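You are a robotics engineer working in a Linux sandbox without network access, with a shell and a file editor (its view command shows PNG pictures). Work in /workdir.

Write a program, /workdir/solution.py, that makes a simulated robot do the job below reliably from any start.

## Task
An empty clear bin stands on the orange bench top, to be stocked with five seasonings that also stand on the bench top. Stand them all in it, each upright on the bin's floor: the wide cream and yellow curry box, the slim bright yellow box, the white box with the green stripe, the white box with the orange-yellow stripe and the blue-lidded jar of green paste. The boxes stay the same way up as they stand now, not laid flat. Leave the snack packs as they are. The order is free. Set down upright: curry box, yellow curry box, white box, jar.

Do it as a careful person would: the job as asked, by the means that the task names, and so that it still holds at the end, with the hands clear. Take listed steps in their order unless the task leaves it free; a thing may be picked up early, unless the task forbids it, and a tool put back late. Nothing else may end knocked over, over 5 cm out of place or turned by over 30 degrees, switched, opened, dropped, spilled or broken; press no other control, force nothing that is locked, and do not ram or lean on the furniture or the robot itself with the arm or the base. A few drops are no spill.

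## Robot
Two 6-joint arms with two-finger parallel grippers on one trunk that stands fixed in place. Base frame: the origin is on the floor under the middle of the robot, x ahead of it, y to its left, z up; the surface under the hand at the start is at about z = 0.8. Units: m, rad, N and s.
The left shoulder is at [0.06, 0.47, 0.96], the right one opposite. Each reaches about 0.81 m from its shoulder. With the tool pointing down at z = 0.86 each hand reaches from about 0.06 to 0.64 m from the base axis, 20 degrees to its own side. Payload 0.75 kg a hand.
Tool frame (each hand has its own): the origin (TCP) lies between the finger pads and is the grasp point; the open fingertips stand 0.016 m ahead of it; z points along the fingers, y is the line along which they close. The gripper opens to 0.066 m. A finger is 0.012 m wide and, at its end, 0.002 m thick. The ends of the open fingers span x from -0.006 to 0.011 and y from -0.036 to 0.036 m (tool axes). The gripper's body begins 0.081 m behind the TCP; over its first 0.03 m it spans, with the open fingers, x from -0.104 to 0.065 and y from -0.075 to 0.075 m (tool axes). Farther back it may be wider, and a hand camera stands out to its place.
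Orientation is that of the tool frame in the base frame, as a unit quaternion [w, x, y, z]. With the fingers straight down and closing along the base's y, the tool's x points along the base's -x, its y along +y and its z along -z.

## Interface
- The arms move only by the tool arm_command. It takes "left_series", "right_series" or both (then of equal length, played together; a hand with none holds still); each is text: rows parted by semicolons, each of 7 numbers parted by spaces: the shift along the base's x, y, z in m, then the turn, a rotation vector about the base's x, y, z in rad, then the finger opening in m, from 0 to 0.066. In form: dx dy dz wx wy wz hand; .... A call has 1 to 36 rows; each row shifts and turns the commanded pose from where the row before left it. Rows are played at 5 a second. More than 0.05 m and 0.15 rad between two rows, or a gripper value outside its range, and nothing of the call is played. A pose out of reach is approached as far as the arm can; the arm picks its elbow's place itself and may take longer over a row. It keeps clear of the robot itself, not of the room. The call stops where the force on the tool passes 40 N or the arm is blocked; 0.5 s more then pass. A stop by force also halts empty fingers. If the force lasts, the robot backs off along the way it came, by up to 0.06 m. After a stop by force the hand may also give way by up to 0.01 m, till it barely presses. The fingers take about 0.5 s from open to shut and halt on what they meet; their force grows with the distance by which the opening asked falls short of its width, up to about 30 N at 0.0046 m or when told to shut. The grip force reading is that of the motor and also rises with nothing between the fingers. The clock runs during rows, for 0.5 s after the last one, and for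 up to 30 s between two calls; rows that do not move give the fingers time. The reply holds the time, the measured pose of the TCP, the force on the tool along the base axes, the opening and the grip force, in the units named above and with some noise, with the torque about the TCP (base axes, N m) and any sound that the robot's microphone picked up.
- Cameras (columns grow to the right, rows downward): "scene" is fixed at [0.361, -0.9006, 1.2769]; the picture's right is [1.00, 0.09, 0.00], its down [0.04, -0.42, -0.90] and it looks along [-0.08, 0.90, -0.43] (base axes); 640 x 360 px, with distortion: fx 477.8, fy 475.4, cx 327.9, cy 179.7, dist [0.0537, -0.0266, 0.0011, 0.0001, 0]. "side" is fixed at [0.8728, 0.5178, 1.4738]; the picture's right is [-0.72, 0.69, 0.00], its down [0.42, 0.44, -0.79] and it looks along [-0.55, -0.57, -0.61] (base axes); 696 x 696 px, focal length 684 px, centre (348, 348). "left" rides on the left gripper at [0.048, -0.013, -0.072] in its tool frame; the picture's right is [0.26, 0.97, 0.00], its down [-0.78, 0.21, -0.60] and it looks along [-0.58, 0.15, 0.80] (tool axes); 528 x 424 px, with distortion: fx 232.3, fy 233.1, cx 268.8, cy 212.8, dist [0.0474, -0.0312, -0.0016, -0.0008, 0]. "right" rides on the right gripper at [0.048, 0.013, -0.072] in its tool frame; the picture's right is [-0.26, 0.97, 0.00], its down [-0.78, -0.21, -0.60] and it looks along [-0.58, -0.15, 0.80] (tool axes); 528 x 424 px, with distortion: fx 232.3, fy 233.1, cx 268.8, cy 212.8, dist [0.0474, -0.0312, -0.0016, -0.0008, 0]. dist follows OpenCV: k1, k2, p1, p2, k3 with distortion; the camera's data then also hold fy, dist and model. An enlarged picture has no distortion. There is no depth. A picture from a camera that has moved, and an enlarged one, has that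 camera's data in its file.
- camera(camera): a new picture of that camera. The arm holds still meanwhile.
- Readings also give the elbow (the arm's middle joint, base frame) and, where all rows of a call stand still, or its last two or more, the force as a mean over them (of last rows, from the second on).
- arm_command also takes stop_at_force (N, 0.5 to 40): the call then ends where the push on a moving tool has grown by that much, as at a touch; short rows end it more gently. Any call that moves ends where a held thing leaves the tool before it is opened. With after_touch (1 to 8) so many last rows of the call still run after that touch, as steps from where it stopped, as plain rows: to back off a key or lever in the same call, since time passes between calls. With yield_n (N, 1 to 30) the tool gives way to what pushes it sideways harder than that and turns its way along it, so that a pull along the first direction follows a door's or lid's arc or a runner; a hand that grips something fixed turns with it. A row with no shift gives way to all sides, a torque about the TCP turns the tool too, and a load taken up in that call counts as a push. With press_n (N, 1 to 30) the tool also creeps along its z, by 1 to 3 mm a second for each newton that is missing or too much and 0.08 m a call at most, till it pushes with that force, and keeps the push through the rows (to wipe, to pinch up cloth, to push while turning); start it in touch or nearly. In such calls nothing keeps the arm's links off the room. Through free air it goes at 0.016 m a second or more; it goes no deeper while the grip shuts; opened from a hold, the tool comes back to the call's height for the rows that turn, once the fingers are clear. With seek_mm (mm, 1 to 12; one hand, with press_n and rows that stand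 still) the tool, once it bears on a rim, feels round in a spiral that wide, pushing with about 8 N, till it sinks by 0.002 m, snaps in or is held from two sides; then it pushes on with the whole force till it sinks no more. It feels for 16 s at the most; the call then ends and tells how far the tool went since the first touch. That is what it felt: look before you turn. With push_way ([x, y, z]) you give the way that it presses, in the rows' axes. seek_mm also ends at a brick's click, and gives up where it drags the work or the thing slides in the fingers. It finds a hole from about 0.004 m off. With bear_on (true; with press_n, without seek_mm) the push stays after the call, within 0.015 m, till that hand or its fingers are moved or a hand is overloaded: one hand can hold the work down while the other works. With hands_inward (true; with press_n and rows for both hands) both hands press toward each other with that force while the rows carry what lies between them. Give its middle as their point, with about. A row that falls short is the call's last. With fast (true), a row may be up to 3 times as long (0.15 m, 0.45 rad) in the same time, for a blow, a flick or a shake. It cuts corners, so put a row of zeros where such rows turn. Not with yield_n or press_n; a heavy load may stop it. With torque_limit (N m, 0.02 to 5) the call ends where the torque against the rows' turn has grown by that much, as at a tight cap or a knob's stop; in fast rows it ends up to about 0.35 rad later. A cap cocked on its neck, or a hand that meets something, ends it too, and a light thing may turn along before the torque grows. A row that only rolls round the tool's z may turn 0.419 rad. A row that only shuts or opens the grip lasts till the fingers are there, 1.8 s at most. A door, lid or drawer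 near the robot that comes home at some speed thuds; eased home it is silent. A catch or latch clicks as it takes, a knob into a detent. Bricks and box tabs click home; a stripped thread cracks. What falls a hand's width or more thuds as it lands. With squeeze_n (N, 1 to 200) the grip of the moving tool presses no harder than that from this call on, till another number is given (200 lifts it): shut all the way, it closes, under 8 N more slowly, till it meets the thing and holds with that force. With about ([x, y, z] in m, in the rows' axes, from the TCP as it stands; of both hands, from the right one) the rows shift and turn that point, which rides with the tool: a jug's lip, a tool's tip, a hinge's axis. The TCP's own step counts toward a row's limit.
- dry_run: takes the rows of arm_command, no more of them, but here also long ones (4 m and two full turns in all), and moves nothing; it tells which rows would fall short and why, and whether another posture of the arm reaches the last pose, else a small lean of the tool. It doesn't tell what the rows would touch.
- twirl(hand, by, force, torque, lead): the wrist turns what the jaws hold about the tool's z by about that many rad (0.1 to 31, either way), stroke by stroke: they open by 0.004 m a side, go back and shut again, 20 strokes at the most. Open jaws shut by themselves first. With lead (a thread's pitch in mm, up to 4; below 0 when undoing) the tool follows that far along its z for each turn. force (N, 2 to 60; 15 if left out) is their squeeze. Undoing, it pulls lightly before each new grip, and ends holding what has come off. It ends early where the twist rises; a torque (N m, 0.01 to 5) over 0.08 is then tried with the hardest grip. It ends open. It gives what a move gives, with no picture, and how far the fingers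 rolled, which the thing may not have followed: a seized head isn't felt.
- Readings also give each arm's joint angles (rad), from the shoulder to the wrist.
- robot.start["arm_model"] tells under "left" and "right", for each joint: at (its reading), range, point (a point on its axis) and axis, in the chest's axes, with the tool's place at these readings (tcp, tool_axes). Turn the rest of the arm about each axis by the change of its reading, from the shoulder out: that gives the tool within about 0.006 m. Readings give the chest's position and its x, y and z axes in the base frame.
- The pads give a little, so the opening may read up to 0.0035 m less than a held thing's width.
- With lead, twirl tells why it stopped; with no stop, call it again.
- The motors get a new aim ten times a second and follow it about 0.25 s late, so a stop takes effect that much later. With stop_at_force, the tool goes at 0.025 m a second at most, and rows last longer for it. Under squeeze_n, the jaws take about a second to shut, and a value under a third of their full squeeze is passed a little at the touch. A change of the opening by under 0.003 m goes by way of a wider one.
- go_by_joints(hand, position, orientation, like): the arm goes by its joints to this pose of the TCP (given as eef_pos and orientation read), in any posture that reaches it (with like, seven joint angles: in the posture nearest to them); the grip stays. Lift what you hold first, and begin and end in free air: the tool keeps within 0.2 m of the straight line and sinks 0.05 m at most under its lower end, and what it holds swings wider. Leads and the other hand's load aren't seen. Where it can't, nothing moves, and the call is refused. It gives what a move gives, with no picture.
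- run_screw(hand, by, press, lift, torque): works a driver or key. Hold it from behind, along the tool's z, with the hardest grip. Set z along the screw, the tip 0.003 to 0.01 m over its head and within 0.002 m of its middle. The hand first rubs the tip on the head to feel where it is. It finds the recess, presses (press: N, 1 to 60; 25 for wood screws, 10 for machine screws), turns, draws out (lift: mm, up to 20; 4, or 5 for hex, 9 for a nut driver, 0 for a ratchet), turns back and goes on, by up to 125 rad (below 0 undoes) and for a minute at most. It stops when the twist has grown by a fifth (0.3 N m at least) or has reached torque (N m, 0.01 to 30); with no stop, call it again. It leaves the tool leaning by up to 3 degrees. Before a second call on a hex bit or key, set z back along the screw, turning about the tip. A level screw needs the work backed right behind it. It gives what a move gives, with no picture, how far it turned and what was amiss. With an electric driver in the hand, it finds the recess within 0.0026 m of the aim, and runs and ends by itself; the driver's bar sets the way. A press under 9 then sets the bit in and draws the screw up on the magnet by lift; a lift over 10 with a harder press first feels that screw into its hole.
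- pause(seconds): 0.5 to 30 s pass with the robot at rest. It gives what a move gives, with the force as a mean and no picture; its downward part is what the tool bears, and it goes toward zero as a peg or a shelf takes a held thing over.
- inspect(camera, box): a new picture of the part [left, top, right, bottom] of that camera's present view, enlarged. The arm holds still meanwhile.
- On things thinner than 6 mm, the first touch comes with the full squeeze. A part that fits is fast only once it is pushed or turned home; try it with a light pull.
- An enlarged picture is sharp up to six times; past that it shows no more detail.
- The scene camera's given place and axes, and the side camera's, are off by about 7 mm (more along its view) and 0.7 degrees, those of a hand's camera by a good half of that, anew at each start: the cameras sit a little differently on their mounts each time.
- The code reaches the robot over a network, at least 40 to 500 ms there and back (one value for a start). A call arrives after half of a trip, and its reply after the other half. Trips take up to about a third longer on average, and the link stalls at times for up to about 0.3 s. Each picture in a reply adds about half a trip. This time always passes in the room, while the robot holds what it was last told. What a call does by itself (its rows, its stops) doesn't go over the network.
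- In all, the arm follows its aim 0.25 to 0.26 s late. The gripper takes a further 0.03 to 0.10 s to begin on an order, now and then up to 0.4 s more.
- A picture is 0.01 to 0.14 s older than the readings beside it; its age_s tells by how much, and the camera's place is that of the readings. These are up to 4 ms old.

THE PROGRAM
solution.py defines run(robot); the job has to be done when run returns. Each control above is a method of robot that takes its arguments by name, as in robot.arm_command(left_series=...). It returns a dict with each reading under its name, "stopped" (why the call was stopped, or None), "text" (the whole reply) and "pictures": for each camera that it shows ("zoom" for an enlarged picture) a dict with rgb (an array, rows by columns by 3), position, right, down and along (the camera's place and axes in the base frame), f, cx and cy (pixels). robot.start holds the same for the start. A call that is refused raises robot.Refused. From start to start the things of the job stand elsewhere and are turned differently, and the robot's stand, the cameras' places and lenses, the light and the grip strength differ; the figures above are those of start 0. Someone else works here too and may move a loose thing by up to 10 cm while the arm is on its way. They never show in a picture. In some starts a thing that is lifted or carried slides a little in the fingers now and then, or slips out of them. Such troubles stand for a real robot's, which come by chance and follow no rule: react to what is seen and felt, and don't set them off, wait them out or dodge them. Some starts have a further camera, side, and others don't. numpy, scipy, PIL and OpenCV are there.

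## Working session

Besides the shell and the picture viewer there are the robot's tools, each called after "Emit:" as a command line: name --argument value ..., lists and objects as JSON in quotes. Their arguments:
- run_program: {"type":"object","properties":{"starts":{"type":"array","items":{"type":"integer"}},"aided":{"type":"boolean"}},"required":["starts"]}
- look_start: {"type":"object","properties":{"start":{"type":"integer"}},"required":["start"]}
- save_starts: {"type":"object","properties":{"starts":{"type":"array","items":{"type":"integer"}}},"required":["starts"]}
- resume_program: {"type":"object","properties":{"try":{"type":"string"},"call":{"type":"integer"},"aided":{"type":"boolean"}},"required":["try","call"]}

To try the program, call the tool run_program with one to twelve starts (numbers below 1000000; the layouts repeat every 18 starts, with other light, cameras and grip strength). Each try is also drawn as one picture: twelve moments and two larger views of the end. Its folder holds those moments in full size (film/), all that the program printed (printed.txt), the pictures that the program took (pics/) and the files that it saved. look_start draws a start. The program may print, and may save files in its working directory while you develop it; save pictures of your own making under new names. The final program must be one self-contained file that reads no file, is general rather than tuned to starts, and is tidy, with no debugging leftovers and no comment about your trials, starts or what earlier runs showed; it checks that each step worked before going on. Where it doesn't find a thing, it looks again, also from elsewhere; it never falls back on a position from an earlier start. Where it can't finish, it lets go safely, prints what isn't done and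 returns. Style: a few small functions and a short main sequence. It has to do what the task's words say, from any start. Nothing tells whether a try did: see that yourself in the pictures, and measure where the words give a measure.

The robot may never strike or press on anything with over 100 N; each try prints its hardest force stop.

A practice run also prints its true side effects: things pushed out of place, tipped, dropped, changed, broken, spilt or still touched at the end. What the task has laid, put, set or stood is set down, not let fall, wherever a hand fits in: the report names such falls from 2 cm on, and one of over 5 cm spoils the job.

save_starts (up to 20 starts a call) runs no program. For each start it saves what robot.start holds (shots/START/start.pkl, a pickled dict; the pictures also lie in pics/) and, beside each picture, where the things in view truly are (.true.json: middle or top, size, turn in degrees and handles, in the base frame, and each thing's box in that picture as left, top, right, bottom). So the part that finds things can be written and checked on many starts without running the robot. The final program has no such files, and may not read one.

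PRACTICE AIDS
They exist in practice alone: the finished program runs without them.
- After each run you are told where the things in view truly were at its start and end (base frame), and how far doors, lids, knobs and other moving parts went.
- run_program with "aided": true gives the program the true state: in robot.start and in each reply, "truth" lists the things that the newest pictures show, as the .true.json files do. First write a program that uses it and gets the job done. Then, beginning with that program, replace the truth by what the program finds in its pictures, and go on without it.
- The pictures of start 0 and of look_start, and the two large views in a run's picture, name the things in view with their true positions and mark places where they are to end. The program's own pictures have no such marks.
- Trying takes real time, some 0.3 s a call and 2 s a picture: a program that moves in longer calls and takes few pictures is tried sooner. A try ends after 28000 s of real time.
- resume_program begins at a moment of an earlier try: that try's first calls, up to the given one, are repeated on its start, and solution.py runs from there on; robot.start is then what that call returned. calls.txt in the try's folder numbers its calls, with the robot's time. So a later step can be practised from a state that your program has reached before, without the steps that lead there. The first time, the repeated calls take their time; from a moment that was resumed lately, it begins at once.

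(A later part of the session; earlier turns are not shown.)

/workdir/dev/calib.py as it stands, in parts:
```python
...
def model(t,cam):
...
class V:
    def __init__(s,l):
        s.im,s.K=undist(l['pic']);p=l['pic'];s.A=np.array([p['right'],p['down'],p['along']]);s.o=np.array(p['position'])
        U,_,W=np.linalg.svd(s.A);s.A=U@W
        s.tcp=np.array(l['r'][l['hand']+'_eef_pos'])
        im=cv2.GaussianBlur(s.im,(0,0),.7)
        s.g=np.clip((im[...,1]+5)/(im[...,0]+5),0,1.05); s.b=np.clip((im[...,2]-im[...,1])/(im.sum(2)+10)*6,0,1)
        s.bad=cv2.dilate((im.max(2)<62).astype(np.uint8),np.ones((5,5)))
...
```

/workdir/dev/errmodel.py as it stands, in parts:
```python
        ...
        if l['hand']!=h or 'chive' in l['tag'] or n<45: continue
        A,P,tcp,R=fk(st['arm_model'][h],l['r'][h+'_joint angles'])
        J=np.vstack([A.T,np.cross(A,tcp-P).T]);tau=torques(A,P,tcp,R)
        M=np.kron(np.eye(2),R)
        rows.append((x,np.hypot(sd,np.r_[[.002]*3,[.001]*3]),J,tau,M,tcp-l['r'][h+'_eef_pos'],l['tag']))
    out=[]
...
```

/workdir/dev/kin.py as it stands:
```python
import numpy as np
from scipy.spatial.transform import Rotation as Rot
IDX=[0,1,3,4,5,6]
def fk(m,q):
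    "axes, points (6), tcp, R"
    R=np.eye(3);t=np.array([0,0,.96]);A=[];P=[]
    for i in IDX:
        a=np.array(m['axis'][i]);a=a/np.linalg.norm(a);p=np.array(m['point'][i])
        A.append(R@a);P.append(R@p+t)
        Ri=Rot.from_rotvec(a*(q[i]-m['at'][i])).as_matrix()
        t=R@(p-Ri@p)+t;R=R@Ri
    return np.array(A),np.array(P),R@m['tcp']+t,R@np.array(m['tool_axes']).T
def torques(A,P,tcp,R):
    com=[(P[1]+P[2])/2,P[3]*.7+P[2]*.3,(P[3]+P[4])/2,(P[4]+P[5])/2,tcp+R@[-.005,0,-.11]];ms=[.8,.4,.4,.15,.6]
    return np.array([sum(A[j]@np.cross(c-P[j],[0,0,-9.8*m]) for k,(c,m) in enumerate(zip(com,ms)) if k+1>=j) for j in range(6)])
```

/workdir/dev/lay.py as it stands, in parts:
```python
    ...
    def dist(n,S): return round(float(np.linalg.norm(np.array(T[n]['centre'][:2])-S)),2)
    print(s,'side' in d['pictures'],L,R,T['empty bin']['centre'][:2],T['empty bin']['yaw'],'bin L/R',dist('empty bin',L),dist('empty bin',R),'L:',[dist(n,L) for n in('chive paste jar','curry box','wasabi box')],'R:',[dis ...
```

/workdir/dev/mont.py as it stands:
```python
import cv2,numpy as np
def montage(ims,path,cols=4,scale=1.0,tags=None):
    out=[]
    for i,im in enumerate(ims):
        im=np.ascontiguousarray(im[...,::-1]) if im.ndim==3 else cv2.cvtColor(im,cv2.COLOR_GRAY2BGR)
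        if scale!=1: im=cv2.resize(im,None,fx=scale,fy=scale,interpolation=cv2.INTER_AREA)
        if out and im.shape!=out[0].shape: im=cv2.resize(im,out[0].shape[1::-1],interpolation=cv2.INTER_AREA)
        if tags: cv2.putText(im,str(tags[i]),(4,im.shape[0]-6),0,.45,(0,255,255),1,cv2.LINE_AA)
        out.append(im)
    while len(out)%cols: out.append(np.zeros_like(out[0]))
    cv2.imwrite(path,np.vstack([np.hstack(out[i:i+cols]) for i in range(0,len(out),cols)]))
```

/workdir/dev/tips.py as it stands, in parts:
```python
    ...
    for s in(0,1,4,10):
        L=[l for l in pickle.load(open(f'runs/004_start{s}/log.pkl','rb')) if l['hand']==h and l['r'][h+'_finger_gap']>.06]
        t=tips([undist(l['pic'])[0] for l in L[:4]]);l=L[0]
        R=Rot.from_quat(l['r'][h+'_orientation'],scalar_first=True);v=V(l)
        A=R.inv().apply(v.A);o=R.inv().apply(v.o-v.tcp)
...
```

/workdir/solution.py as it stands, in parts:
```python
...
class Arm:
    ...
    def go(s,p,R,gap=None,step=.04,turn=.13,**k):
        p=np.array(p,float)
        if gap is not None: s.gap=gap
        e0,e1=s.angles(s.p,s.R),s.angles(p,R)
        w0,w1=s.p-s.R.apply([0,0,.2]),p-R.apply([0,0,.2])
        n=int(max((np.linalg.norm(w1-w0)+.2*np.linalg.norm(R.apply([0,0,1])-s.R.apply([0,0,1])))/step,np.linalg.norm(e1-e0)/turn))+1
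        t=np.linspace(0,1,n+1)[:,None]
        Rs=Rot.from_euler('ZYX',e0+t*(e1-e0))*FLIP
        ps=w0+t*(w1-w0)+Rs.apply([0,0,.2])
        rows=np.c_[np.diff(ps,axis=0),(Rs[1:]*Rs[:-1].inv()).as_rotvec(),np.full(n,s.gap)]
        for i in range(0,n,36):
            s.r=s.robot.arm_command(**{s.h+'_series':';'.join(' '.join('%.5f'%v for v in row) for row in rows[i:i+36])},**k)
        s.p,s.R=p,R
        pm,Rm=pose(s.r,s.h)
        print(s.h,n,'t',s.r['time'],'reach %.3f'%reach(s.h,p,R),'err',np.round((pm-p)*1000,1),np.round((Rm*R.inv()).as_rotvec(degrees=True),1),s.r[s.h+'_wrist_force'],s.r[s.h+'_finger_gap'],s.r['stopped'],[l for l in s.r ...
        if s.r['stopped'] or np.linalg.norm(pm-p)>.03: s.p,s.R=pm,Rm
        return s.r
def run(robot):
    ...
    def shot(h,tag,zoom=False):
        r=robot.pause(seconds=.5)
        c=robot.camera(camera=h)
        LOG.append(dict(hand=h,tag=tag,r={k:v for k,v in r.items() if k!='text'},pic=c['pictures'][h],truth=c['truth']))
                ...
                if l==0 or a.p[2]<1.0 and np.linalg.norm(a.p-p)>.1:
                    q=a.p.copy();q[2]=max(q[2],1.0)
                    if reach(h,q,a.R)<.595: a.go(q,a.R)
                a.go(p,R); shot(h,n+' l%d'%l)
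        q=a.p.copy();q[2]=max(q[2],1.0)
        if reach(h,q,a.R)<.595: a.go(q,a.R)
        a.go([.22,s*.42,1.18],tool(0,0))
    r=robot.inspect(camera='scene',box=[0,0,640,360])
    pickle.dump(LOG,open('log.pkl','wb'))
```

```bash
cd /workdir; cat > dev/p1_see.py <<'E'
"""Stand five seasonings upright in the clear bin.

The hand cameras find the things by fitting their known shapes to edges in the pictures. The same
fits measure how far each arm truly is from its readings, and every move is corrected by that.
"""
import copy
import itertools

import cv2
import numpy as np
from scipy.ndimage import map_coordinates
from scipy.spatial.transform import Rotation as Rot

BENCH = 0.8                              # height of the bench top
BIN_SIZE = (0.238, 0.275, 0.1)           # between the middles of the walls, and up to the rim
FLOOR = BENCH + 0.004                    # height of the bin's floor
LID = (0.0255, 0.015)                    # radius and height of the jar's lid
GOODS = {                                # length, thickness, height; blue/green ratio of the top
    "curry box": ((0.125, 0.027, 0.072), (0.44, 0.74)),
    "first white box": ((0.105, 0.030, 0.070), (0.78, 1.15)),
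    "second white box": ((0.105, 0.030, 0.070), (0.78, 1.15)),
    "slim yellow box": ((0.045, 0.030, 0.115), (0.0, 0.48)),
    "jar": ((0.062, 0.062, 0.122), (1.25, 9.0)),
}
WORK_AREA = ((0.14, 0.72), (-0.62, 0.60))
UP = np.array([0.0, 0.0, 1.0])
OPEN = 0.066

# Spreads of what is estimated, each as turns (rad) and then shifts (m).
ARM_SPREAD = [0.02] * 3 + [0.05] * 3 + [0.005] * 3 + [0.008] * 3 + [0.001] * 3
PICTURE_SPREAD = [0.003] * 3 + [0.001] * 3
FOUND_SPREAD = [0.004, 0.004, 0.15, 0.04, 0.04, 0.001]
CREEP_SPREAD = [0.0, 0.0, 0.005, 0.0005, 0.0005, 0.0]


def turn_z(angle):
    return Rot.from_rotvec(np.multiply.outer(angle, UP))


def ramp(value, low, high):
    return np.clip((value - low) / (high - low), 0, 1)


# ---------------------------------------------------------------- shapes

def prism_edges(corners, low, high, step, uprights=True):
    """Points on a prism's edges, as rows of: point, tangent, normals of the two faces there."""
    rows = []
    corners = np.c_[corners, np.zeros(len(corners))]
    ways = np.roll(corners, -1, axis=0) - corners
    normals = np.cross(ways, UP) / np.linalg.norm(ways, axis=1, keepdims=True)
    for i, (corner, way) in enumerate(zip(corners, ways)):
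        edges = [(corner + high * UP, way, UP), (corner + low * UP, way, -UP)]
        if uprights:
            edges.append((corner + low * UP, (high - low) * UP, normals[i - 1]))
        for start, along, other in edges:
            length = np.linalg.norm(along)
            count = max(1, round(length / step))
            rows += [[start + along * (k + 0.5) / count, along / length, normals[i], other]
                     for k in range(count)]
    return np.array(rows)


class Thing:
    """A thing of the job. Its origin is the middle of its foot; pos is None while it is lost."""

    def __init__(self, name, size, tint, slot):
        self.name, self.size, self.tint = name, np.array(size), tint
        self.slot = np.arange(slot, slot + 6)
        self.pos, self.rot = None, Rot.identity()
        if name == "jar":
            angles = np.linspace(0, 2 * np.pi, 28, endpoint=False)
            corners = LID[0] * np.c_[np.cos(angles), np.sin(angles)]
            self.edges = prism_edges(corners, size[2] - LID[1], size[2], 0.01, uprights=False)
        else:
            corners = np.array([[1, -1], [1, 1], [-1, 1], [-1, -1]]) * self.size[:2] / 2
            foot, step = (FLOOR - BENCH, 0.014) if name == "bin" else (0, 0.007)
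            self.edges = prism_edges(corners, foot, size[2], step)
        rim = self.edges[self.edges[:, 3, 2] > 0.5]
        self.top = np.vstack([rim[::2, 0] - 0.005 * rim[::2, 2], [size[2] * UP]])

    @property
    def yaw(self):
        return self.rot.as_euler("ZYX")[0]

    def on_outline(self, eye):
        """Which edge points lie on the outline, for eyes given in the thing's own frame."""
        sight = eye[..., None, :] - self.edges[:, 0]
        first, second = ((sight * self.edges[:, k]).sum(-1) > 0 for k in (2, 3))
        return (first != second) | (self.name == "bin")


# ---------------------------------------------------------------- pictures

class View:
    """One picture of a hand camera, with colour ratios that do not depend on shade."""

    def __init__(self, hand, picture):
        self.hand, self.joints = hand, hand.joints
        self.read_pos, self.read_rot = hand.read_pos, hand.read_rot
        self.focal = np.array([picture["f"], picture.get("fy", picture["f"])])
        self.centre = np.array([picture["cx"], picture["cy"]])
        lens = np.vstack([np.c_[np.diag(self.focal), self.centre], UP])
        rgb = cv2.undistort(picture["rgb"], lens, np.array(picture.get("dist", np.zeros(5)), float))
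        rgb = cv2.GaussianBlur(rgb.astype(np.float32), (0, 0), 0.7) + 5
        self.red, green, blue = cv2.split(rgb)
        self.pale = np.clip(green / self.red, 0.35, 1.05)      # about 0.45 on the orange bench
        self.blue = 2 * blue / rgb.sum(2)
        self.tint = blue / green
        bright = rgb.max(2)
        dark = bright < 0.36 * np.percentile(bright[:150], 75)
        self.clear = 1 - cv2.dilate(dark.astype(np.float32), np.ones((5, 5)))
        axes = Rot.from_matrix(np.array([picture[k] for k in ("right", "down", "along")]).T)
        self.mount_rot = self.read_rot.inv() * axes
        self.mount_pos = self.read_rot.inv().apply(picture["position"] - self.read_pos)
        self.aim(np.zeros(6))

    def aim(self, slack):
        """Place the camera by the arm's known errors and a further error of this picture alone."""
        self.error_map = self.hand.error_map(self.joints, self.read_rot)
        error = self.error_map @ self.hand.errors + slack
        self.tool_pos = self.read_pos + error[3:]
        self.tool_rot = Rot.from_rotvec(error[:3]) * self.read_rot
        self.eye = self.tool_pos + self.tool_rot.apply(self.mount_pos + self.hand.camera_shift)
        self.axes = (self.tool_rot * self.mount_rot).as_matrix()

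    def project(self, points):
        local = (points - self.eye) @ self.axes
        return local[..., :2] / np.maximum(local[..., 2:], 0.005) * self.focal + self.centre

    def at_pixels(self, image, pixels):
        return map_coordinates(image, [pixels[..., 1], pixels[..., 0]], order=1)

    def at(self, image, points):
        return self.at_pixels(image, self.project(points))

    def likeness(self, thing):
        """How well each pixel has the colour of the thing's top, or of the bin's thin edges."""
        if thing.name == "bin":
            ground = cv2.morphologyEx(self.pale, cv2.MORPH_OPEN, np.ones((9, 9)))
            lines = ramp(self.pale - ground, 0.04, 0.14) * ramp(ground, 0.85, 0.7) * self.clear
            return cv2.GaussianBlur(cv2.dilate(lines, np.ones((5, 5))), (0, 0), 2.5)
        low, high = thing.tint
        return (ramp(self.pale, 0.72, 0.86) * self.clear
                * ramp(self.tint, low - 0.06, low + 0.02) * ramp(self.tint, high + 0.06, high - 0.02))

    def match_edges(self, thing, span):
        """For each outline point in sight: place, pixels per metre, pixels to its edge, contrast."""
        edges = thing.edges[thing.on_outline(thing.rot.inv().apply(self.eye - thing.pos))]
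        points = thing.pos + thing.rot.apply(edges[:, 0])
        pixels = self.project(points)
        slopes = np.stack([(self.project(points + 1e-4 * e) - pixels) / 1e-4 for e in np.eye(3)], 1)
        along, outward = (np.einsum("ni,nij->nj", thing.rot.apply(way), slopes)
                          for way in (edges[:, 1], edges[:, 2] + edges[:, 3]))
        across = along[:, ::-1] * [1, -1] / (np.linalg.norm(along, axis=1, keepdims=True) + 1e-9)
        across *= np.where((across * outward).sum(1, keepdims=True) < 0, -1, 1)
        steps = np.arange(-span - 3, span + 3.1, 0.5)
        line = pixels[:, None] + steps[:, None] * across[:, None]
        profile = self.at_pixels(self.blue if thing.name == "jar" else self.pale, line)
        if thing.name == "bin":
            contrast = 1.5 * (profile[:, 6:-6] - np.maximum(profile[:, :-12], profile[:, 12:]))
        else:
            contrast = profile[:, 3:-9] - profile[:, 9:-3]
        steps, clear = steps[6:-6], self.at_pixels(self.clear, line[:, 6:-6]) > 0.9
        contrast *= clear
        peak = steps[(contrast * np.exp(-0.5 * (steps / span) ** 2)).argmax(1)]
        near = np.maximum(contrast, 0) ** 4 * (abs(steps - peak[:, None]) <= 1.5)
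        offsets = near @ steps / (near.sum(1) + 1e-12)
        seen = clear[:, 2 * span]
        gains = np.einsum("nij,nj->ni", slopes, across)
        return points[seen], gains[seen], offsets[seen], near.max(1)[seen] ** 0.25, seen.mean()

    def evidence(self, thing):
        """The share of the outline in sight, the share of that on edges, and the top's likeness."""
        _, _, offsets, contrast, in_sight = self.match_edges(thing, 3)
        if len(offsets) < 8:
            return 0.0, 0.0, 0.0
        support = np.mean((abs(offsets) < 1.5) & (contrast > 0.09))
        if thing.name == "bin":
            return in_sight, support, 1.0
        top = thing.pos + thing.rot.apply(thing.top)
        clear = self.at(self.clear, top).sum()
        return in_sight, support, self.at(self.likeness(thing), top).sum() / max(clear, 3)

    def guesses(self, thing, count):
        """The best few upright poses of the thing in this picture, as rows of x, y and yaw."""
        like = self.likeness(thing)
        step, turns = {"bin": (0.012, 45), "jar": (0.004, 1)}.get(thing.name, (0.005, 24))
        spots = np.array(list(itertools.product(*(np.arange(*r, step) for r in WORK_AREA), [BENCH])))
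        middle = spots + thing.size[2] * UP
        if thing.name == "bin":
            spots = spots[(abs(spots[:, 1]) < 0.35) & (abs(spots[:, 0] - 0.42) < 0.22)]
        else:
            spots = spots[self.at(cv2.blur(like, (3, 3)), middle) > 0.6]
        if not len(spots):
            return []
        yaws = np.arange(turns) * np.pi / turns
        scores = np.array([self.rate(thing, like, spots, turn_z(yaw)) for yaw in yaws])
        found = []
        while len(found) < count and scores.max() > 0.2:
            turn, spot = np.unravel_index(scores.argmax(), scores.shape)
            found.append([*spots[spot, :2], yaws[turn]])
            scores[np.ix_(abs(np.sin(yaws - yaws[turn])) < 0.4,
                          np.linalg.norm(spots - spots[spot], axis=1) < 0.025)] = 0
        return found

    def rate(self, thing, like, spots, rot):
        """A rough score of the thing standing at each of the spots."""
        edges = thing.edges[::2] if thing.name != "jar" else thing.edges[::3]
        points = spots[:, None] + rot.apply(edges[:, 0])
        if thing.name == "bin":
            return self.at(like, points).mean(1) * 2
        outline = thing.on_outline(rot.inv().apply(self.eye - spots))[:, ::3 if thing.name == "jar" else 2]
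        margin = 0.004 * rot.apply(edges[:, 2] + edges[:, 3])
        image = self.blue if thing.name == "jar" else self.pale
        step = ramp(self.at(image, points - margin) - self.at(image, points + margin), 0.03, 0.25)
        step *= self.at(self.clear, points + margin)
        top = self.at(like, spots[:, None] + rot.apply(thing.top)).mean(1)
        return top * (step * outline).sum(1) / outline.sum(1)


def find_camera_shift(views):
    """How far the camera sits off its mount, from where the open fingertips show in its pictures."""
    red = np.max([view.red for view in views], axis=0)
    view, rays = views[0], []
    for side in (-1, 1):
        tip = view.tool_pos + view.tool_rot.apply([0.007, side * 0.0335, 0.014])
        corner = view.project(tip).astype(int) - 35
        patch = cv2.resize(red[corner[1]:, corner[0]:][:70, :70], None, fx=4, fy=4)
        dark = patch < 0.7 * np.percentile(patch, 3) + 0.3 * np.percentile(patch, 90)
        _, labels, stats, _ = cv2.connectedComponentsWithStats(dark.astype(np.uint8))
        if len(stats) < 2:
            return None
        pixels = np.argwhere(labels == 1 + stats[1:, cv2.CC_STAT_AREA].argmax())[:, ::-1]
        reach = pixels @ [-side, -1]
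        pixel = corner + (pixels[reach >= reach.max() - 2].mean(0) + 0.5) / 4 - 0.5
        rays.append(view.mount_rot.apply([*(pixel - view.centre) / view.focal, 1]))
    depths, misfit = np.linalg.lstsq(np.c_[-rays[0], rays[1]], [0, 0.067, 0], rcond=None)[:2]
    shift = [0.007, 0, 0.014] - view.mount_pos - depths @ rays / 2
    return shift if np.linalg.norm(shift) < 0.014 and misfit[0] < 0.003 ** 2 else None


# ---------------------------------------------------------------- what is known

class World:
    """The poses of the things and the errors of both arms, with their joint covariance."""

    def __init__(self, robot):
        self.hands = [Hand(robot, "left", 6), Hand(robot, "right", 21)]
        self.bin = Thing("bin", BIN_SIZE, None, 36)
        self.goods = [Thing(name, *GOODS[name], 42 + 6 * i) for i, name in enumerate(GOODS)]
        self.cov = np.diag(np.square(PICTURE_SPREAD + 2 * ARM_SPREAD + 6 * FOUND_SPREAD))

    def reset(self, slot, spread):
        self.cov[slot] = self.cov[:, slot] = 0
        self.cov[slot, slot] = np.square(spread)

    def put(self, thing, x, y, yaw):
        """Begin anew with the thing standing about there."""
        inside = thing is not self.bin and self.depth_in_bin(np.array([x, y, BENCH])) > 0
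        thing.pos, thing.rot = np.array([x, y, FLOOR if inside else BENCH]), turn_z(yaw)
        self.reset(thing.slot, FOUND_SPREAD)

    def depth_in_bin(self, points):
        """How far inside the bin's walls the points lie, seen from above."""
        if self.bin.pos is None:
            return -1.0
        local = (points - self.bin.pos) @ self.bin.rot.as_matrix()
        return (self.bin.size[:2] / 2 - abs(local[..., :2])).min(-1)

    def fit(self, view, things, spans, keep=True):
        """Move the camera and the things till their outlines lie on the picture's edges."""
        self.reset(np.arange(6), PICTURE_SPREAD)
        hand, state = view.hand, np.zeros(len(self.cov))
        errors, poses = hand.errors, [(thing.pos, thing.rot) for thing in things]
        view.aim(state[:6])
        for span in spans:
            rows, offsets, weights = [], [], []
            for thing in things:
                points, gains, offset, contrast, _ = view.match_edges(thing, span)
                row = np.zeros((len(points), len(state)))
                row[:, :6] = -np.c_[np.cross(points - view.tool_pos, gains), gains]
                row[:, hand.slot] = row[:, :6] @ view.error_map
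                row[:, thing.slot] = np.c_[np.cross(points - thing.pos, gains), gains]
                rows.append(row), offsets.append(offset), weights.append(ramp(contrast, 0.06, 0.2))
            rows, weights = np.vstack(rows), np.concatenate(weights)
            wanted = np.concatenate(offsets) + rows @ state
            for tolerance in span * np.array([1, 0.6, 0.4, 0.4]):
                trust = weights / (1 + ((wanted - rows @ state) / tolerance) ** 2) ** 2
                cov = np.linalg.solve(np.eye(len(state)) + self.cov @ (rows.T * trust) @ rows, self.cov)
                state = cov @ (rows.T @ (trust * wanted))
            hand.errors = errors + state[hand.slot]
            view.aim(state[:6])
            for thing, (pos, rot) in zip(things, poses):
                thing.pos = pos + state[thing.slot[3:]]
                thing.rot = Rot.from_rotvec(state[thing.slot[:3]]) * rot
        if not keep:
            hand.errors = errors
            return
        self.cov = (cov + cov.T) / 2
        for other in self.hands:
            if other is not hand:
                other.errors = other.errors + state[other.slot]
        for thing in self.standing():
            if thing not in things:
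                thing.pos = thing.pos + state[thing.slot[3:]]
                thing.rot = Rot.from_rotvec(state[thing.slot[:3]]) * thing.rot

    def standing(self):
        held = [hand.held for hand in self.hands]
        return [t for t in self.goods + [self.bin] if t.pos is not None and t not in held]

    def try_out(self, view, thing, spans):
        """Fit a copy of the thing, changing nothing; give the copy and the evidence for it."""
        trial = copy.copy(thing)
        self.fit(view, [trial], spans, keep=False)
        evidence = view.evidence(trial)
        view.aim(np.zeros(6))
        return trial, evidence

    def search(self, view, thing, taken):
        """The pose at which this picture clearly shows the thing, apart from the taken places."""
        best, best_support, cov = None, 0.62, self.cov
        for guess in view.guesses(thing, 6):
            trial, self.cov = copy.copy(thing), cov.copy()
            self.put(trial, *guess)
            trial, (in_sight, support, colour) = self.try_out(view, trial, (8, 6, 4, 3, 3, 2, 2))
            free = thing is self.bin or all(np.linalg.norm(trial.pos - t.pos) > 0.028 for t in taken)
            if free and in_sight > 0.7 and colour > 0.8 and support > best_support:
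                best, best_support = (*trial.pos[:2], trial.yaw), support
        self.cov = cov
        return best

    def observe(self, view):
        """Update everything from one picture, and return the things that it shows."""
        seen, missing = [], []
        for thing in self.standing():
            self.cov[thing.slot, thing.slot] += np.square(CREEP_SPREAD)
            _, (in_sight, support, colour) = self.try_out(view, thing, (8, 5, 3, 2))
            if in_sight > 0.35 and support > 0.5 and colour > 0.7:
                seen.append(thing)
            elif in_sight > 0.8:
                missing.append(thing)
        held = [hand.held for hand in self.hands]
        for thing in sorted(self.goods + [self.bin], key=lambda t: t not in missing):
            if thing not in seen + held:
                pose = self.search(view, thing, [t for t in seen if t is not self.bin])
                if pose:
                    self.put(thing, *pose)
                    seen.append(thing)
        if seen:
            self.fit(view, seen, (8, 6, 4, 3, 2, 2))
        return seen, missing


class Hand:
    """One arm: its readings, and the errors that lie between them and its true pose."""

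    def __init__(self, robot, name, slot):
        self.robot, self.name, self.slot = robot, name, np.arange(slot, slot + 15)
        self.model = robot.start["arm_model"][name]
        self.chest = np.array(robot.start["chest position"])
        self.shoulder = self.chest + self.model["point"][1]
        self.errors, self.camera_shift, self.held = np.zeros(15), np.zeros(3), None
        self.read(robot.start)

    def read(self, reply):
        self.read_pos = np.array(reply[self.name + "_eef_pos"])
        self.read_rot = Rot.from_quat(np.roll(reply[self.name + "_orientation"], -1))
        self.joints = reply[self.name + "_joint angles"]
        self.gap = reply[self.name + "_finger_gap"]

    def error_map(self, joints, tool_rot):
        """The tool's turn and shift per unit of: six joint offsets, base shift, tool turn and shift."""
        rot, shift, axes, points = np.eye(3), np.zeros(3), [], []
        for axis, point, at, angle in zip(self.model["axis"], self.model["point"], self.model["at"], joints):
            if any(axis):
                axes.append(rot @ axis), points.append(rot @ point + shift)
                step = Rot.from_rotvec(np.multiply(axis, angle - at)).as_matrix()
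                rot, shift = rot @ step, shift + rot @ (point - step @ point)
        arms = rot @ self.model["tcp"] + shift - np.array(points)
        return np.c_[np.r_[np.transpose(axes), np.cross(axes, arms).T], np.eye(6)[:, 3:],
                     np.kron(np.eye(2), tool_rot.as_matrix())]
E
cat > dev/test_see.py <<'E'
import os;os.environ['OMP_NUM_THREADS']=os.environ['OPENBLAS_NUM_THREADS']='1'
import sys;sys.path.insert(0,'dev')
import pickle,time,types
from p1_see import *
from mont import montage
cv2.setNumThreads(1)
NM={'curry box':['curry box'],'first white box':['five-spice box','ginger powder box'],'second white box':['five-spice box','ginger powder box'],'slim yellow box':['wasabi box'],'jar':['chive paste jar'],'bin':['empty bin']}
def err(t,T):
    c=min((T[n] for n in NM[t.name] if n in T),key=lambda c:np.linalg.norm(t.pos[:2]-c['centre'][:2]))
    d=(t.pos[:2]-c['centre'][:2])*1000;y=(np.degrees(t.yaw)-c['yaw']+90)%180-90
    return '%s(%d,%d,%s)'%(t.name[:2],*d.round(),'' if t.name=='jar' else round(y))
s=int(sys.argv[1])
st=pickle.load(open(f'shots/{s}/start.pkl','rb'));L=pickle.load(open(f'runs/004_start{s}/log.pkl','rb'))
W=World(types.SimpleNamespace(start=st));H={h.name:h for h in W.hands};T={}
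for l in L[::-1]: T.update({t['name']:t for t in l['truth'] if 'centre' in t})
for h in W.hands:
    vs=[]
    for l in L:
        if l['hand']==h.name and l['r'][h.name+'_finger_gap']>.06 and len(vs)<3: h.read(l['r']);vs.append(View(h,l['pic']))
    h.camera_shift=find_camera_shift(vs);print('shift',(h.camera_shift*1000).round(1))
for i,l in enumerate(L):
    T.update({t['name']:t for t in l['truth'] if 'centre' in t})
    h=H[l['hand']];h.read(l['r']);t0=time.time();v=View(h,l['pic']);seen,miss=W.observe(v)
    print(i,h.name[0],l['tag'][:9],'%.1fs'%(time.time()-t0),' '.join(err(t,T) for t in seen),'MISS' if miss else '',*[m.name[:2] for m in miss])
E
python3 dev/test_see.py 0 > dev/o0.txt & python3 dev/test_see.py 4 >dev/o4.txt; wait; cat dev/o0.txt dev/o4.txt
```

```text
shift [ 1.4  3.2 -1.4]
shift [-2.6 -5.7  0.7]
0 l park open 7.8s cu(7,-8,-1) ja(8,-2,) 
1 l survey1 4.9s cu(15,-2,0) sl(16,0,1) 
2 l survey2 4.7s cu(14,-4,0) sl(15,-2,0) ja(14,0,) 
3 l survey2 o 4.3s cu(13,-4,0) sl(14,-1,0) ja(14,0,) 
4 l bin1 7.8s cu(14,-2,0) sl(16,-1,0) fi(11,-7,0) se(-90,326,0) bi(10,-3,-1) 
5 l bin1 open 2.7s cu(14,-2,0) se(-90,326,0) sl(16,-1,0) bi(11,-3,-1) fi(12,-9,1) 
6 l bin r0.48 0.3s cu(13,-2,0) fi(11,-8,1) se(-90,326,0) bi(10,-2,-1) 
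7 l bin r0.52 4.6s cu(13,-1,0) bi(10,-2,-1) 
8 l bin r0.52 3.3s fi(10,-8,1) bi(10,-2,0) se(7,-6,0) 
9 l bin r0.60 3.8s fi(10,-7,1) bi(9,-1,0) 
10 l bin r0.62 1.9s fi(10,-8,0) se(7,-5,0) 
11 l curry box 3.3s cu(11,-1,0) fi(10,-8,0) bi(10,-1,0) 
12 l curry box 3.7s cu(11,-2,0) fi(9,-7,0) sl(13,0,0) bi(9,-1,0) 
13 l curry box 4.2s cu(10,-2,0) fi(9,-7,1) bi(9,-1,0) 
14 l wasabi bo 5.6s cu(11,-2,0) sl(12,-1,1) ja(13,0,) 
15 l wasabi bo 4.1s cu(10,-2,0) sl(11,-1,0) ja(13,0,) 
16 l wasabi bo 5.2s cu(11,-2,0) sl(11,-1,0) ja(13,0,) 
17 l chive pas 2.8s sl(12,-2,0) ja(13,0,) 
18 l chive pas 3.4s sl(12,-2,0) ja(13,0,) 
19 l chive pas 2.8s sl(12,-2,0) ja(13,-1,) 
20 r park open 5.6s fi(5,-19,0) se(9,7,-1) MISS fi se
21 r survey1 1.4s cu(3,-12,-1) fi(-3,-13,0) bi(-1,-12,-1) se(-3,-13,0) 
22 r survey2 2.0s bi(4,-9,0) fi(4,-11,0) 
23 r survey2 o 1.2s fi(4,-11,1) bi(4,-9,0) 
24 r bin1 1.8s cu(7,-7,-1) fi(5,-9,0) bi(5,-6,-1) se(-93,612,-3) 
25 r bin1 open 0.2s cu(10,-6,-1) fi(5,-9,0) se(-91,610,-2) sl(9,-5,0) ja(11,-5,) bi(7,-5,-1) 
26 r bin r0.48 3.3s cu(10,-5,-1) fi(6,-8,0) ja(12,-4,) bi(7,-5,-1) 
27 r bin r0.52 9.2s cu(9,-5,-1) sl(10,-4,0) ja(12,-4,) bi(7,-5,-1) 
28 r bin r0.52 1.8s fi(6,-9,0) bi(7,-5,-1) 
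29 r bin r0.60 5.7s cu(9,-5,-1) 
30 r bin r0.62 7.2s cu(9,-5,-1) 
31 r five-spic 3.0s cu(10,-4,-1) fi(6,-8,0) bi(6,-5,-1) se(3,-5,0) 
32 r five-spic 1.0s cu(11,-4,-1) fi(6,-7,0) se(3,-4,0) ja(13,-4,) bi(7,-6,-1) MISS sl
33 r five-spic 1.0s cu(11,-3,-1) fi(6,-7,0) se(3,-4,0) ja(13,-4,) bi(6,-6,-1) MISS sl
34 r ginger po 2.8s fi(5,-7,0) bi(7,-6,0) MISS sl
35 r ginger po 6.8s fi(5,-7,0) ja(13,-3,) bi(7,-6,-1) MISS sl
36 r ginger po 8.8s fi(4,-7,0) ja(12,-4,) MISS sl
shift [-4.9  1.5  5.2]
shift [-3.2  2.1 -2.8]
0 l park open 6.7s cu(83,-2,1) ja(1,-11,) 
1 l survey1 4.6s ja(3,7,) cu(10,0,1) sl(14,4,5) MISS cu
2 l survey2 3.1s sl(8,1,3) ja(2,4,) 
3 l survey2 o 3.3s sl(7,1,3) ja(1,4,) 
4 l bin1 7.4s cu(4,3,1) sl(6,5,3) fi(-38,-21,0) se(-42,215,0) bi(5,3,1) 
5 l bin1 open 3.3s cu(4,3,1) se(-42,216,0) sl(7,6,3) bi(6,3,1) fi(12,0,1) 
6 l bin r0.48 3.4s cu(4,3,1) fi(12,1,1) sl(6,6,3) bi(6,3,1) 
7 l bin r0.52 3.5s cu(4,3,1) bi(6,3,0) 
8 l bin r0.52 3.9s fi(10,0,1) bi(6,3,0) 
9 l bin r0.60 4.8s bi(6,3,0) 
10 l bin r0.62 4.5s fi(10,0,1) 
11 l curry box 6.8s cu(4,3,1) sl(6,4,2) bi(6,3,0) 
12 l curry box 8.8s cu(3,3,1) sl(5,5,2) bi(5,4,1) 
13 l curry box 10.7s cu(3,3,1) bi(5,4,1) 
14 l wasabi bo 4.0s sl(5,5,2) 
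15 l wasabi bo 3.2s sl(4,5,1) 
16 l chive pas 2.9s ja(2,4,) 
17 l chive pas 6.1s ja(2,4,) 
18 l chive pas 5.3s  MISS ja
19 r park open 5.7s fi(8,0,1) se(5,-2,1) MISS se
20 r survey1 0.7s fi(8,0,0) se(6,0,1) bi(3,2,0) 
21 r survey2 1.6s fi(5,-1,0) bi(2,1,0) 
22 r survey2 o 2.0s fi(5,-2,0) bi(1,1,0) 
23 r bin1 5.9s cu(1,1,0) bi(1,1,0) fi(-49,634,-2) se(-49,665,-2) 
24 r bin1 open 0.4s cu(1,1,0) fi(-49,633,-2) se(-49,665,-2) sl(2,2,1) bi(1,1,0) 
25 r bin r0.48 7.3s sl(2,2,1) bi(1,1,0) 
26 r bin r0.52 9.6s cu(1,2,0) sl(2,3,1) bi(1,1,0) ja(1,1,) MISS ja
27 r bin r0.52 4.6s cu(1,2,0) bi(1,1,0) 
28 r bin r0.60 6.0s cu(1,2,0) sl(2,3,0) 
29 r bin r0.62 8.4s cu(1,2,0) sl(2,3,1) 
30 r five-spic 0.3s cu(1,3,0) fi(-48,634,-2) se(-48,666,-2) sl(2,4,1) bi(1,1,0) 
31 r five-spic 13.5s cu(1,3,0) ja(1,2,) bi(2,1,0) fi(2,2,1) MISS sl
32 r five-spic 0.9s cu(1,3,0) fi(2,1,0) se(-48,666,-2) ja(1,4,) bi(1,1,0) MISS sl
33 r ginger po 3.6s fi(4,0,0) 
34 r ginger po 2.3s fi(3,0,0) 
35 r ginger po 2.1s fi(3,0,0) 
```

```bash
cd /workdir; cat >> dev/mont.py <<'E'
def overlay(pic,v,things,sc=1.5,rows=300):
    K=np.array([[pic['f'],0,pic['cx']],[0,pic['fy'],pic['cy']],[0,0,1]])
    im=cv2.resize(cv2.undistort(pic['rgb'],K,np.array(pic['dist'],float)),None,fx=sc,fy=sc,interpolation=cv2.INTER_CUBIC)
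    for t in things:
        if t.pos is None: continue
        e=t.edges[t.on_outline(t.rot.inv().apply(v.eye-t.pos))]
        U=v.project(t.pos+t.rot.apply(e[:,0]))
        for u in U:
            if abs(u).max()<2000: cv2.circle(im,tuple(int(a) for a in ((u+.5)*sc-.5)*4),4,(0,255,255) if 'second' not in t.name else (255,0,255),-1,cv2.LINE_AA,2)
    return im[:int(rows*sc)]
E
sed -i 's/^from mont import montage/from mont import */' dev/test_see.py
cat >> dev/test_see.py <<'E'
    if str(i) in sys.argv[2:]: cv2.imwrite(f'dev/v{s}_{i}.png',overlay(l['pic'],v,seen+miss)[...,::-1])
    if len(sys.argv)>2 and i>=max(map(int,sys.argv[2:])): break
E
python3 dev/test_see.py 0 4 24 > dev/o0.txt & python3 dev/test_see.py 4 0 4 23 31 >dev/o4.txt; wait
python3 -c "
import sys;sys.path.insert(0,'dev')
from mont import *
montage([cv2.imread(f'dev/v{n}.png')[...,::-1] for n in '0_4 0_24 4_0 4_4 4_23 4_31'.split()],'dev/m.png',2)"
```

```text
(no output)
```

View /workdir/dev/m.png

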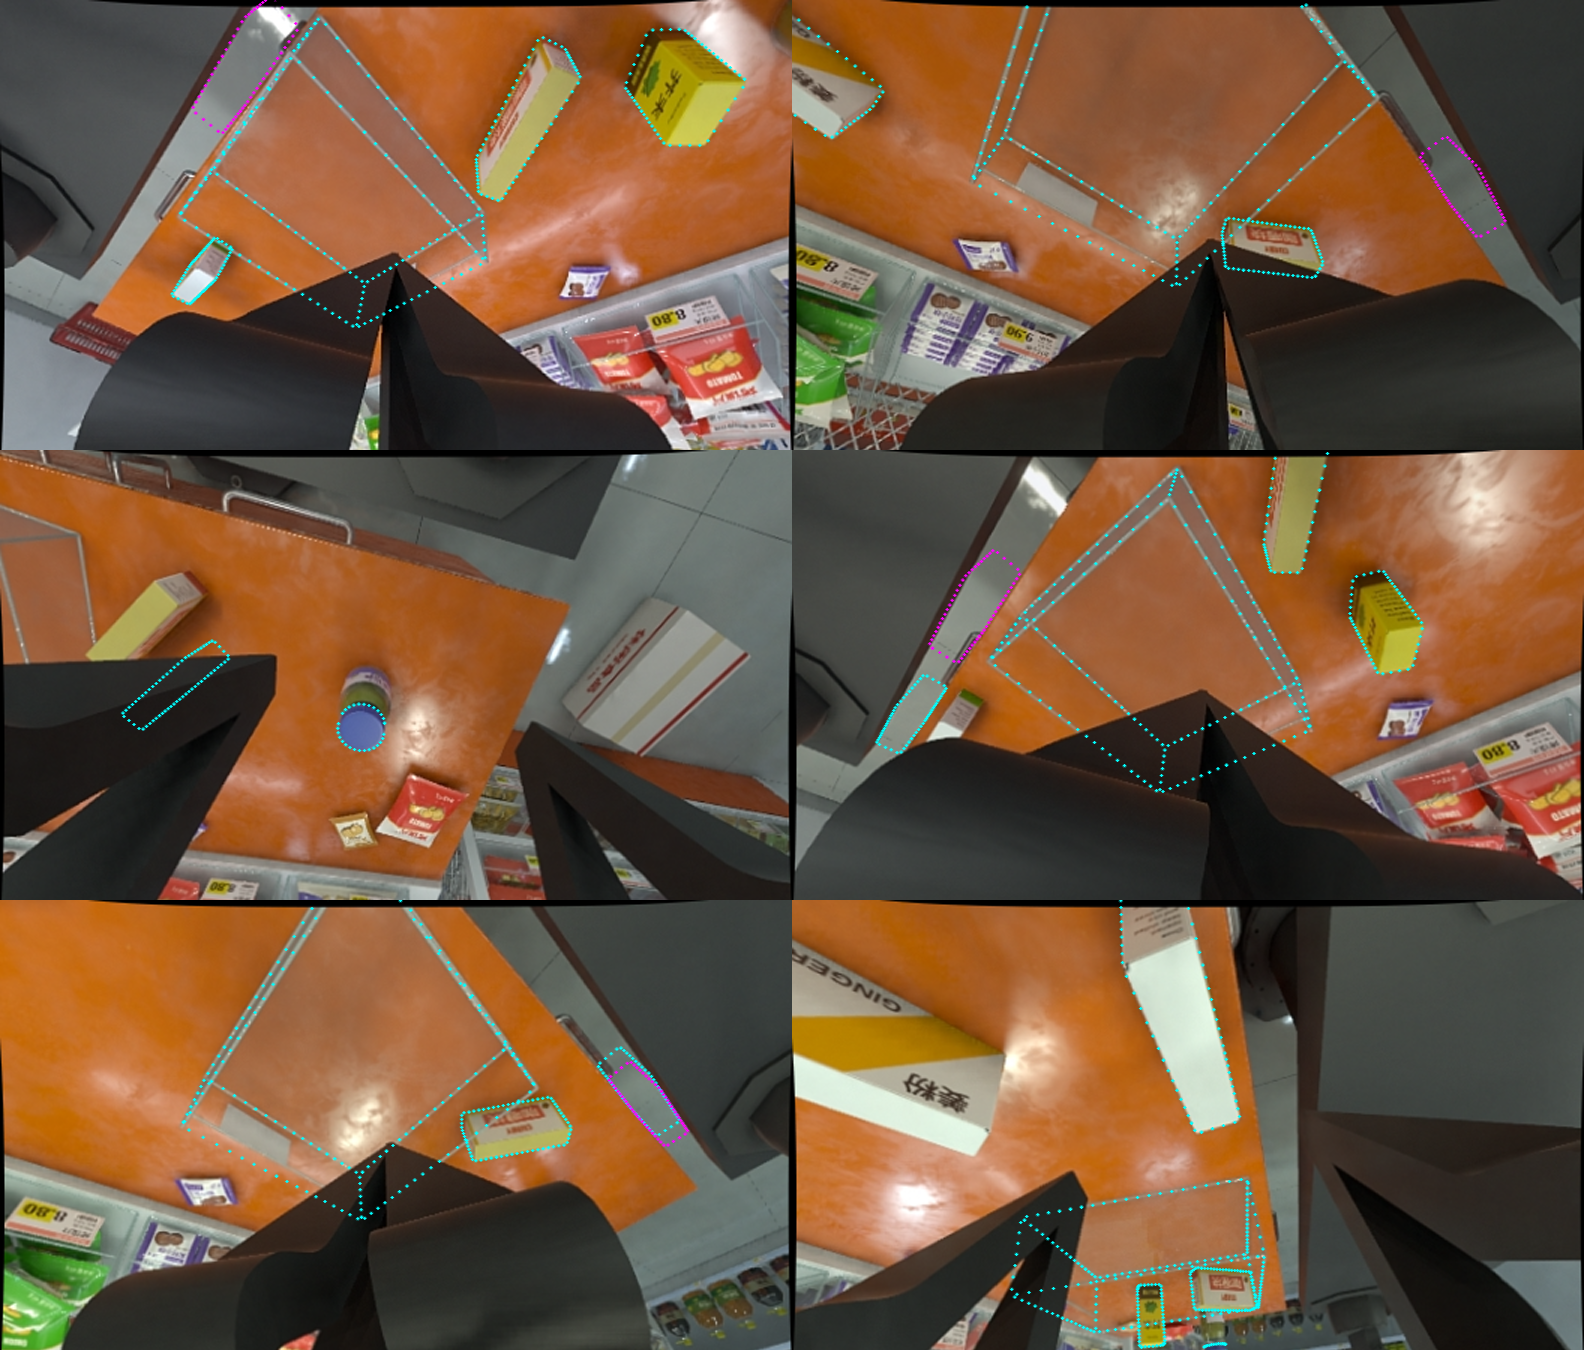

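```bash
cd /workdir; cat > dev/track.py <<'E'
import sys;sys.path.insert(0,'dev')
import pickle,numpy as np,importlib.util,io,contextlib
from kin import *
np.set_printoptions(precision=1,suppress=True,linewidth=200)
def ik(m,q,p,R):
    q=np.array(q,float)
    for _ in range(20):
        A,P,t,Rt=fk(m,q);J=np.vstack([A.T,np.cross(A,t-P).T])
        q[IDX]+=np.linalg.solve(J,np.r_[Rot.from_matrix(R@Rt.T).as_rotvec(),p-t])
    return q
rows=[]
for s in(0,1,4,10):
    st=pickle.load(open(f'shots/{s}/start.pkl','rb'));L=pickle.load(open(f'runs/004_start{s}/log.pkl','rb'))
    T={}
    for l in L[::-1]: T.update({t['name']:t for t in l['truth'] if 'centre' in t})
    st['truth']=list(T.values())
    src=open('runs/004_start0/solution.py').read().replace("pickle.dump(LOG,open('log.pkl','wb'))","").replace("        if s.r['stopped'] or np.linalg.norm(pm-p)>.03: s.p,s.R=pm,Rm\n","").replace("        r=robot.pause(seconds=.5)","        OUT.append((A[h].p,A[h].R,list(HIST[h])));return").replace("        s.p,s.R=p,R\n","        s.p,s.R=p,R;HIST[s.h].append((ps[-2],Rs[-2]))\n")
    g=dict(OUT=[],HIST={'left':[],'right':[]});exec(src,g)
    class M:
        start=st
        def arm_command(s,**k): return st
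        def inspect(s,**k): pass
    with contextlib.redirect_stdout(io.StringIO()): g['run'](M())
    for l,(p,R,hist) in zip(L,g['OUT']):
        h=l['hand'];m=st['arm_model'][h];q=np.array(l['r'][h+'_joint angles']);qc=ik(m,q,p,R.as_matrix());qp=ik(m,q,hist[-1][0],hist[-1][1].as_matrix())
        tau=torques(*fk(m,q))
        if 'open' not in l['tag']: rows.append(((q-qc)[IDX],(qc-qp)[IDX],tau,h))
for j in range(6):
    e=np.array([r[0][j] for r in rows]);d=np.array([r[1][j] for r in rows]);t=np.array([r[2][j] for r in rows]);k=abs(d)>.012
    X=np.c_[np.sign(d),t,np.ones(len(d)),np.sign(d)*abs(t),d][k];c=np.linalg.lstsq(X,e[k],rcond=None)[0]
    print(j,k.sum(),'deg: sign,tau,1,sign|tau|,d',np.degrees(c).round(2).tolist(),'sd',np.degrees(e[k].std()).round(2),'res',np.degrees((e[k]-X@c).std()).round(2),'tau range',t.min().round(1),t.max().round(1),'pos',np.degrees(e[k&(d>0)].mean()).round(2),'neg',np.degrees(e[k&(d<0)].mean()).round(2))
E
python3 dev/track.py
python3 - <<'E'
import cv2,numpy as np
a=cv2.imread('/workdir/shots/10/pics/000_scene.png')[215:325,140:220];b=cv2.imread('/workdir/shots/13/pics/000_scene.png')[150:260,490:570];c=cv2.imread('/workdir/shots/1/pics/000_scene.png')[205:315,245:325]
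cv2.imwrite('/workdir/dev/m.png',cv2.resize(np.hstack([a,b,c]),None,fx=4,fy=4,interpolation=cv2.INTER_CUBIC))
E
```

```text
0 73 deg: sign,tau,1,sign|tau|,d [-0.25, -0.0, -0.4, 0.0, 2.72] sd 0.43 res 0.41 tau range 0.0 0.0 pos -0.48 neg -0.28
1 91 deg: sign,tau,1,sign|tau|,d [-0.31, 0.12, -0.25, -0.09, 1.22] sd 0.73 res 0.49 tau range 0.8 8.3 pos -0.36 neg 0.84
2 89 deg: sign,tau,1,sign|tau|,d [3.87, 1.0, -4.12, -1.13, -0.48] sd 0.75 res 0.65 tau range 3.4 4.1 pos -0.8 neg -0.21
3 70 deg: sign,tau,1,sign|tau|,d [0.09, -3.96, 0.73, -2.05, -3.2] sd 0.65 res 0.56 tau range -0.3 0.3 pos 0.73 neg 0.85
4 103 deg: sign,tau,1,sign|tau|,d [-0.03, -1.05, 0.88, -1.47, 0.1] sd 0.71 res 0.69 tau range -0.1 0.3 pos 0.72 neg 0.98
5 107 deg: sign,tau,1,sign|tau|,d [0.04, -689.11, -0.23, -474.37, -1.32] sd 0.61 res 0.52 tau range -0.0 0.0 pos -0.71 neg -0.26
```

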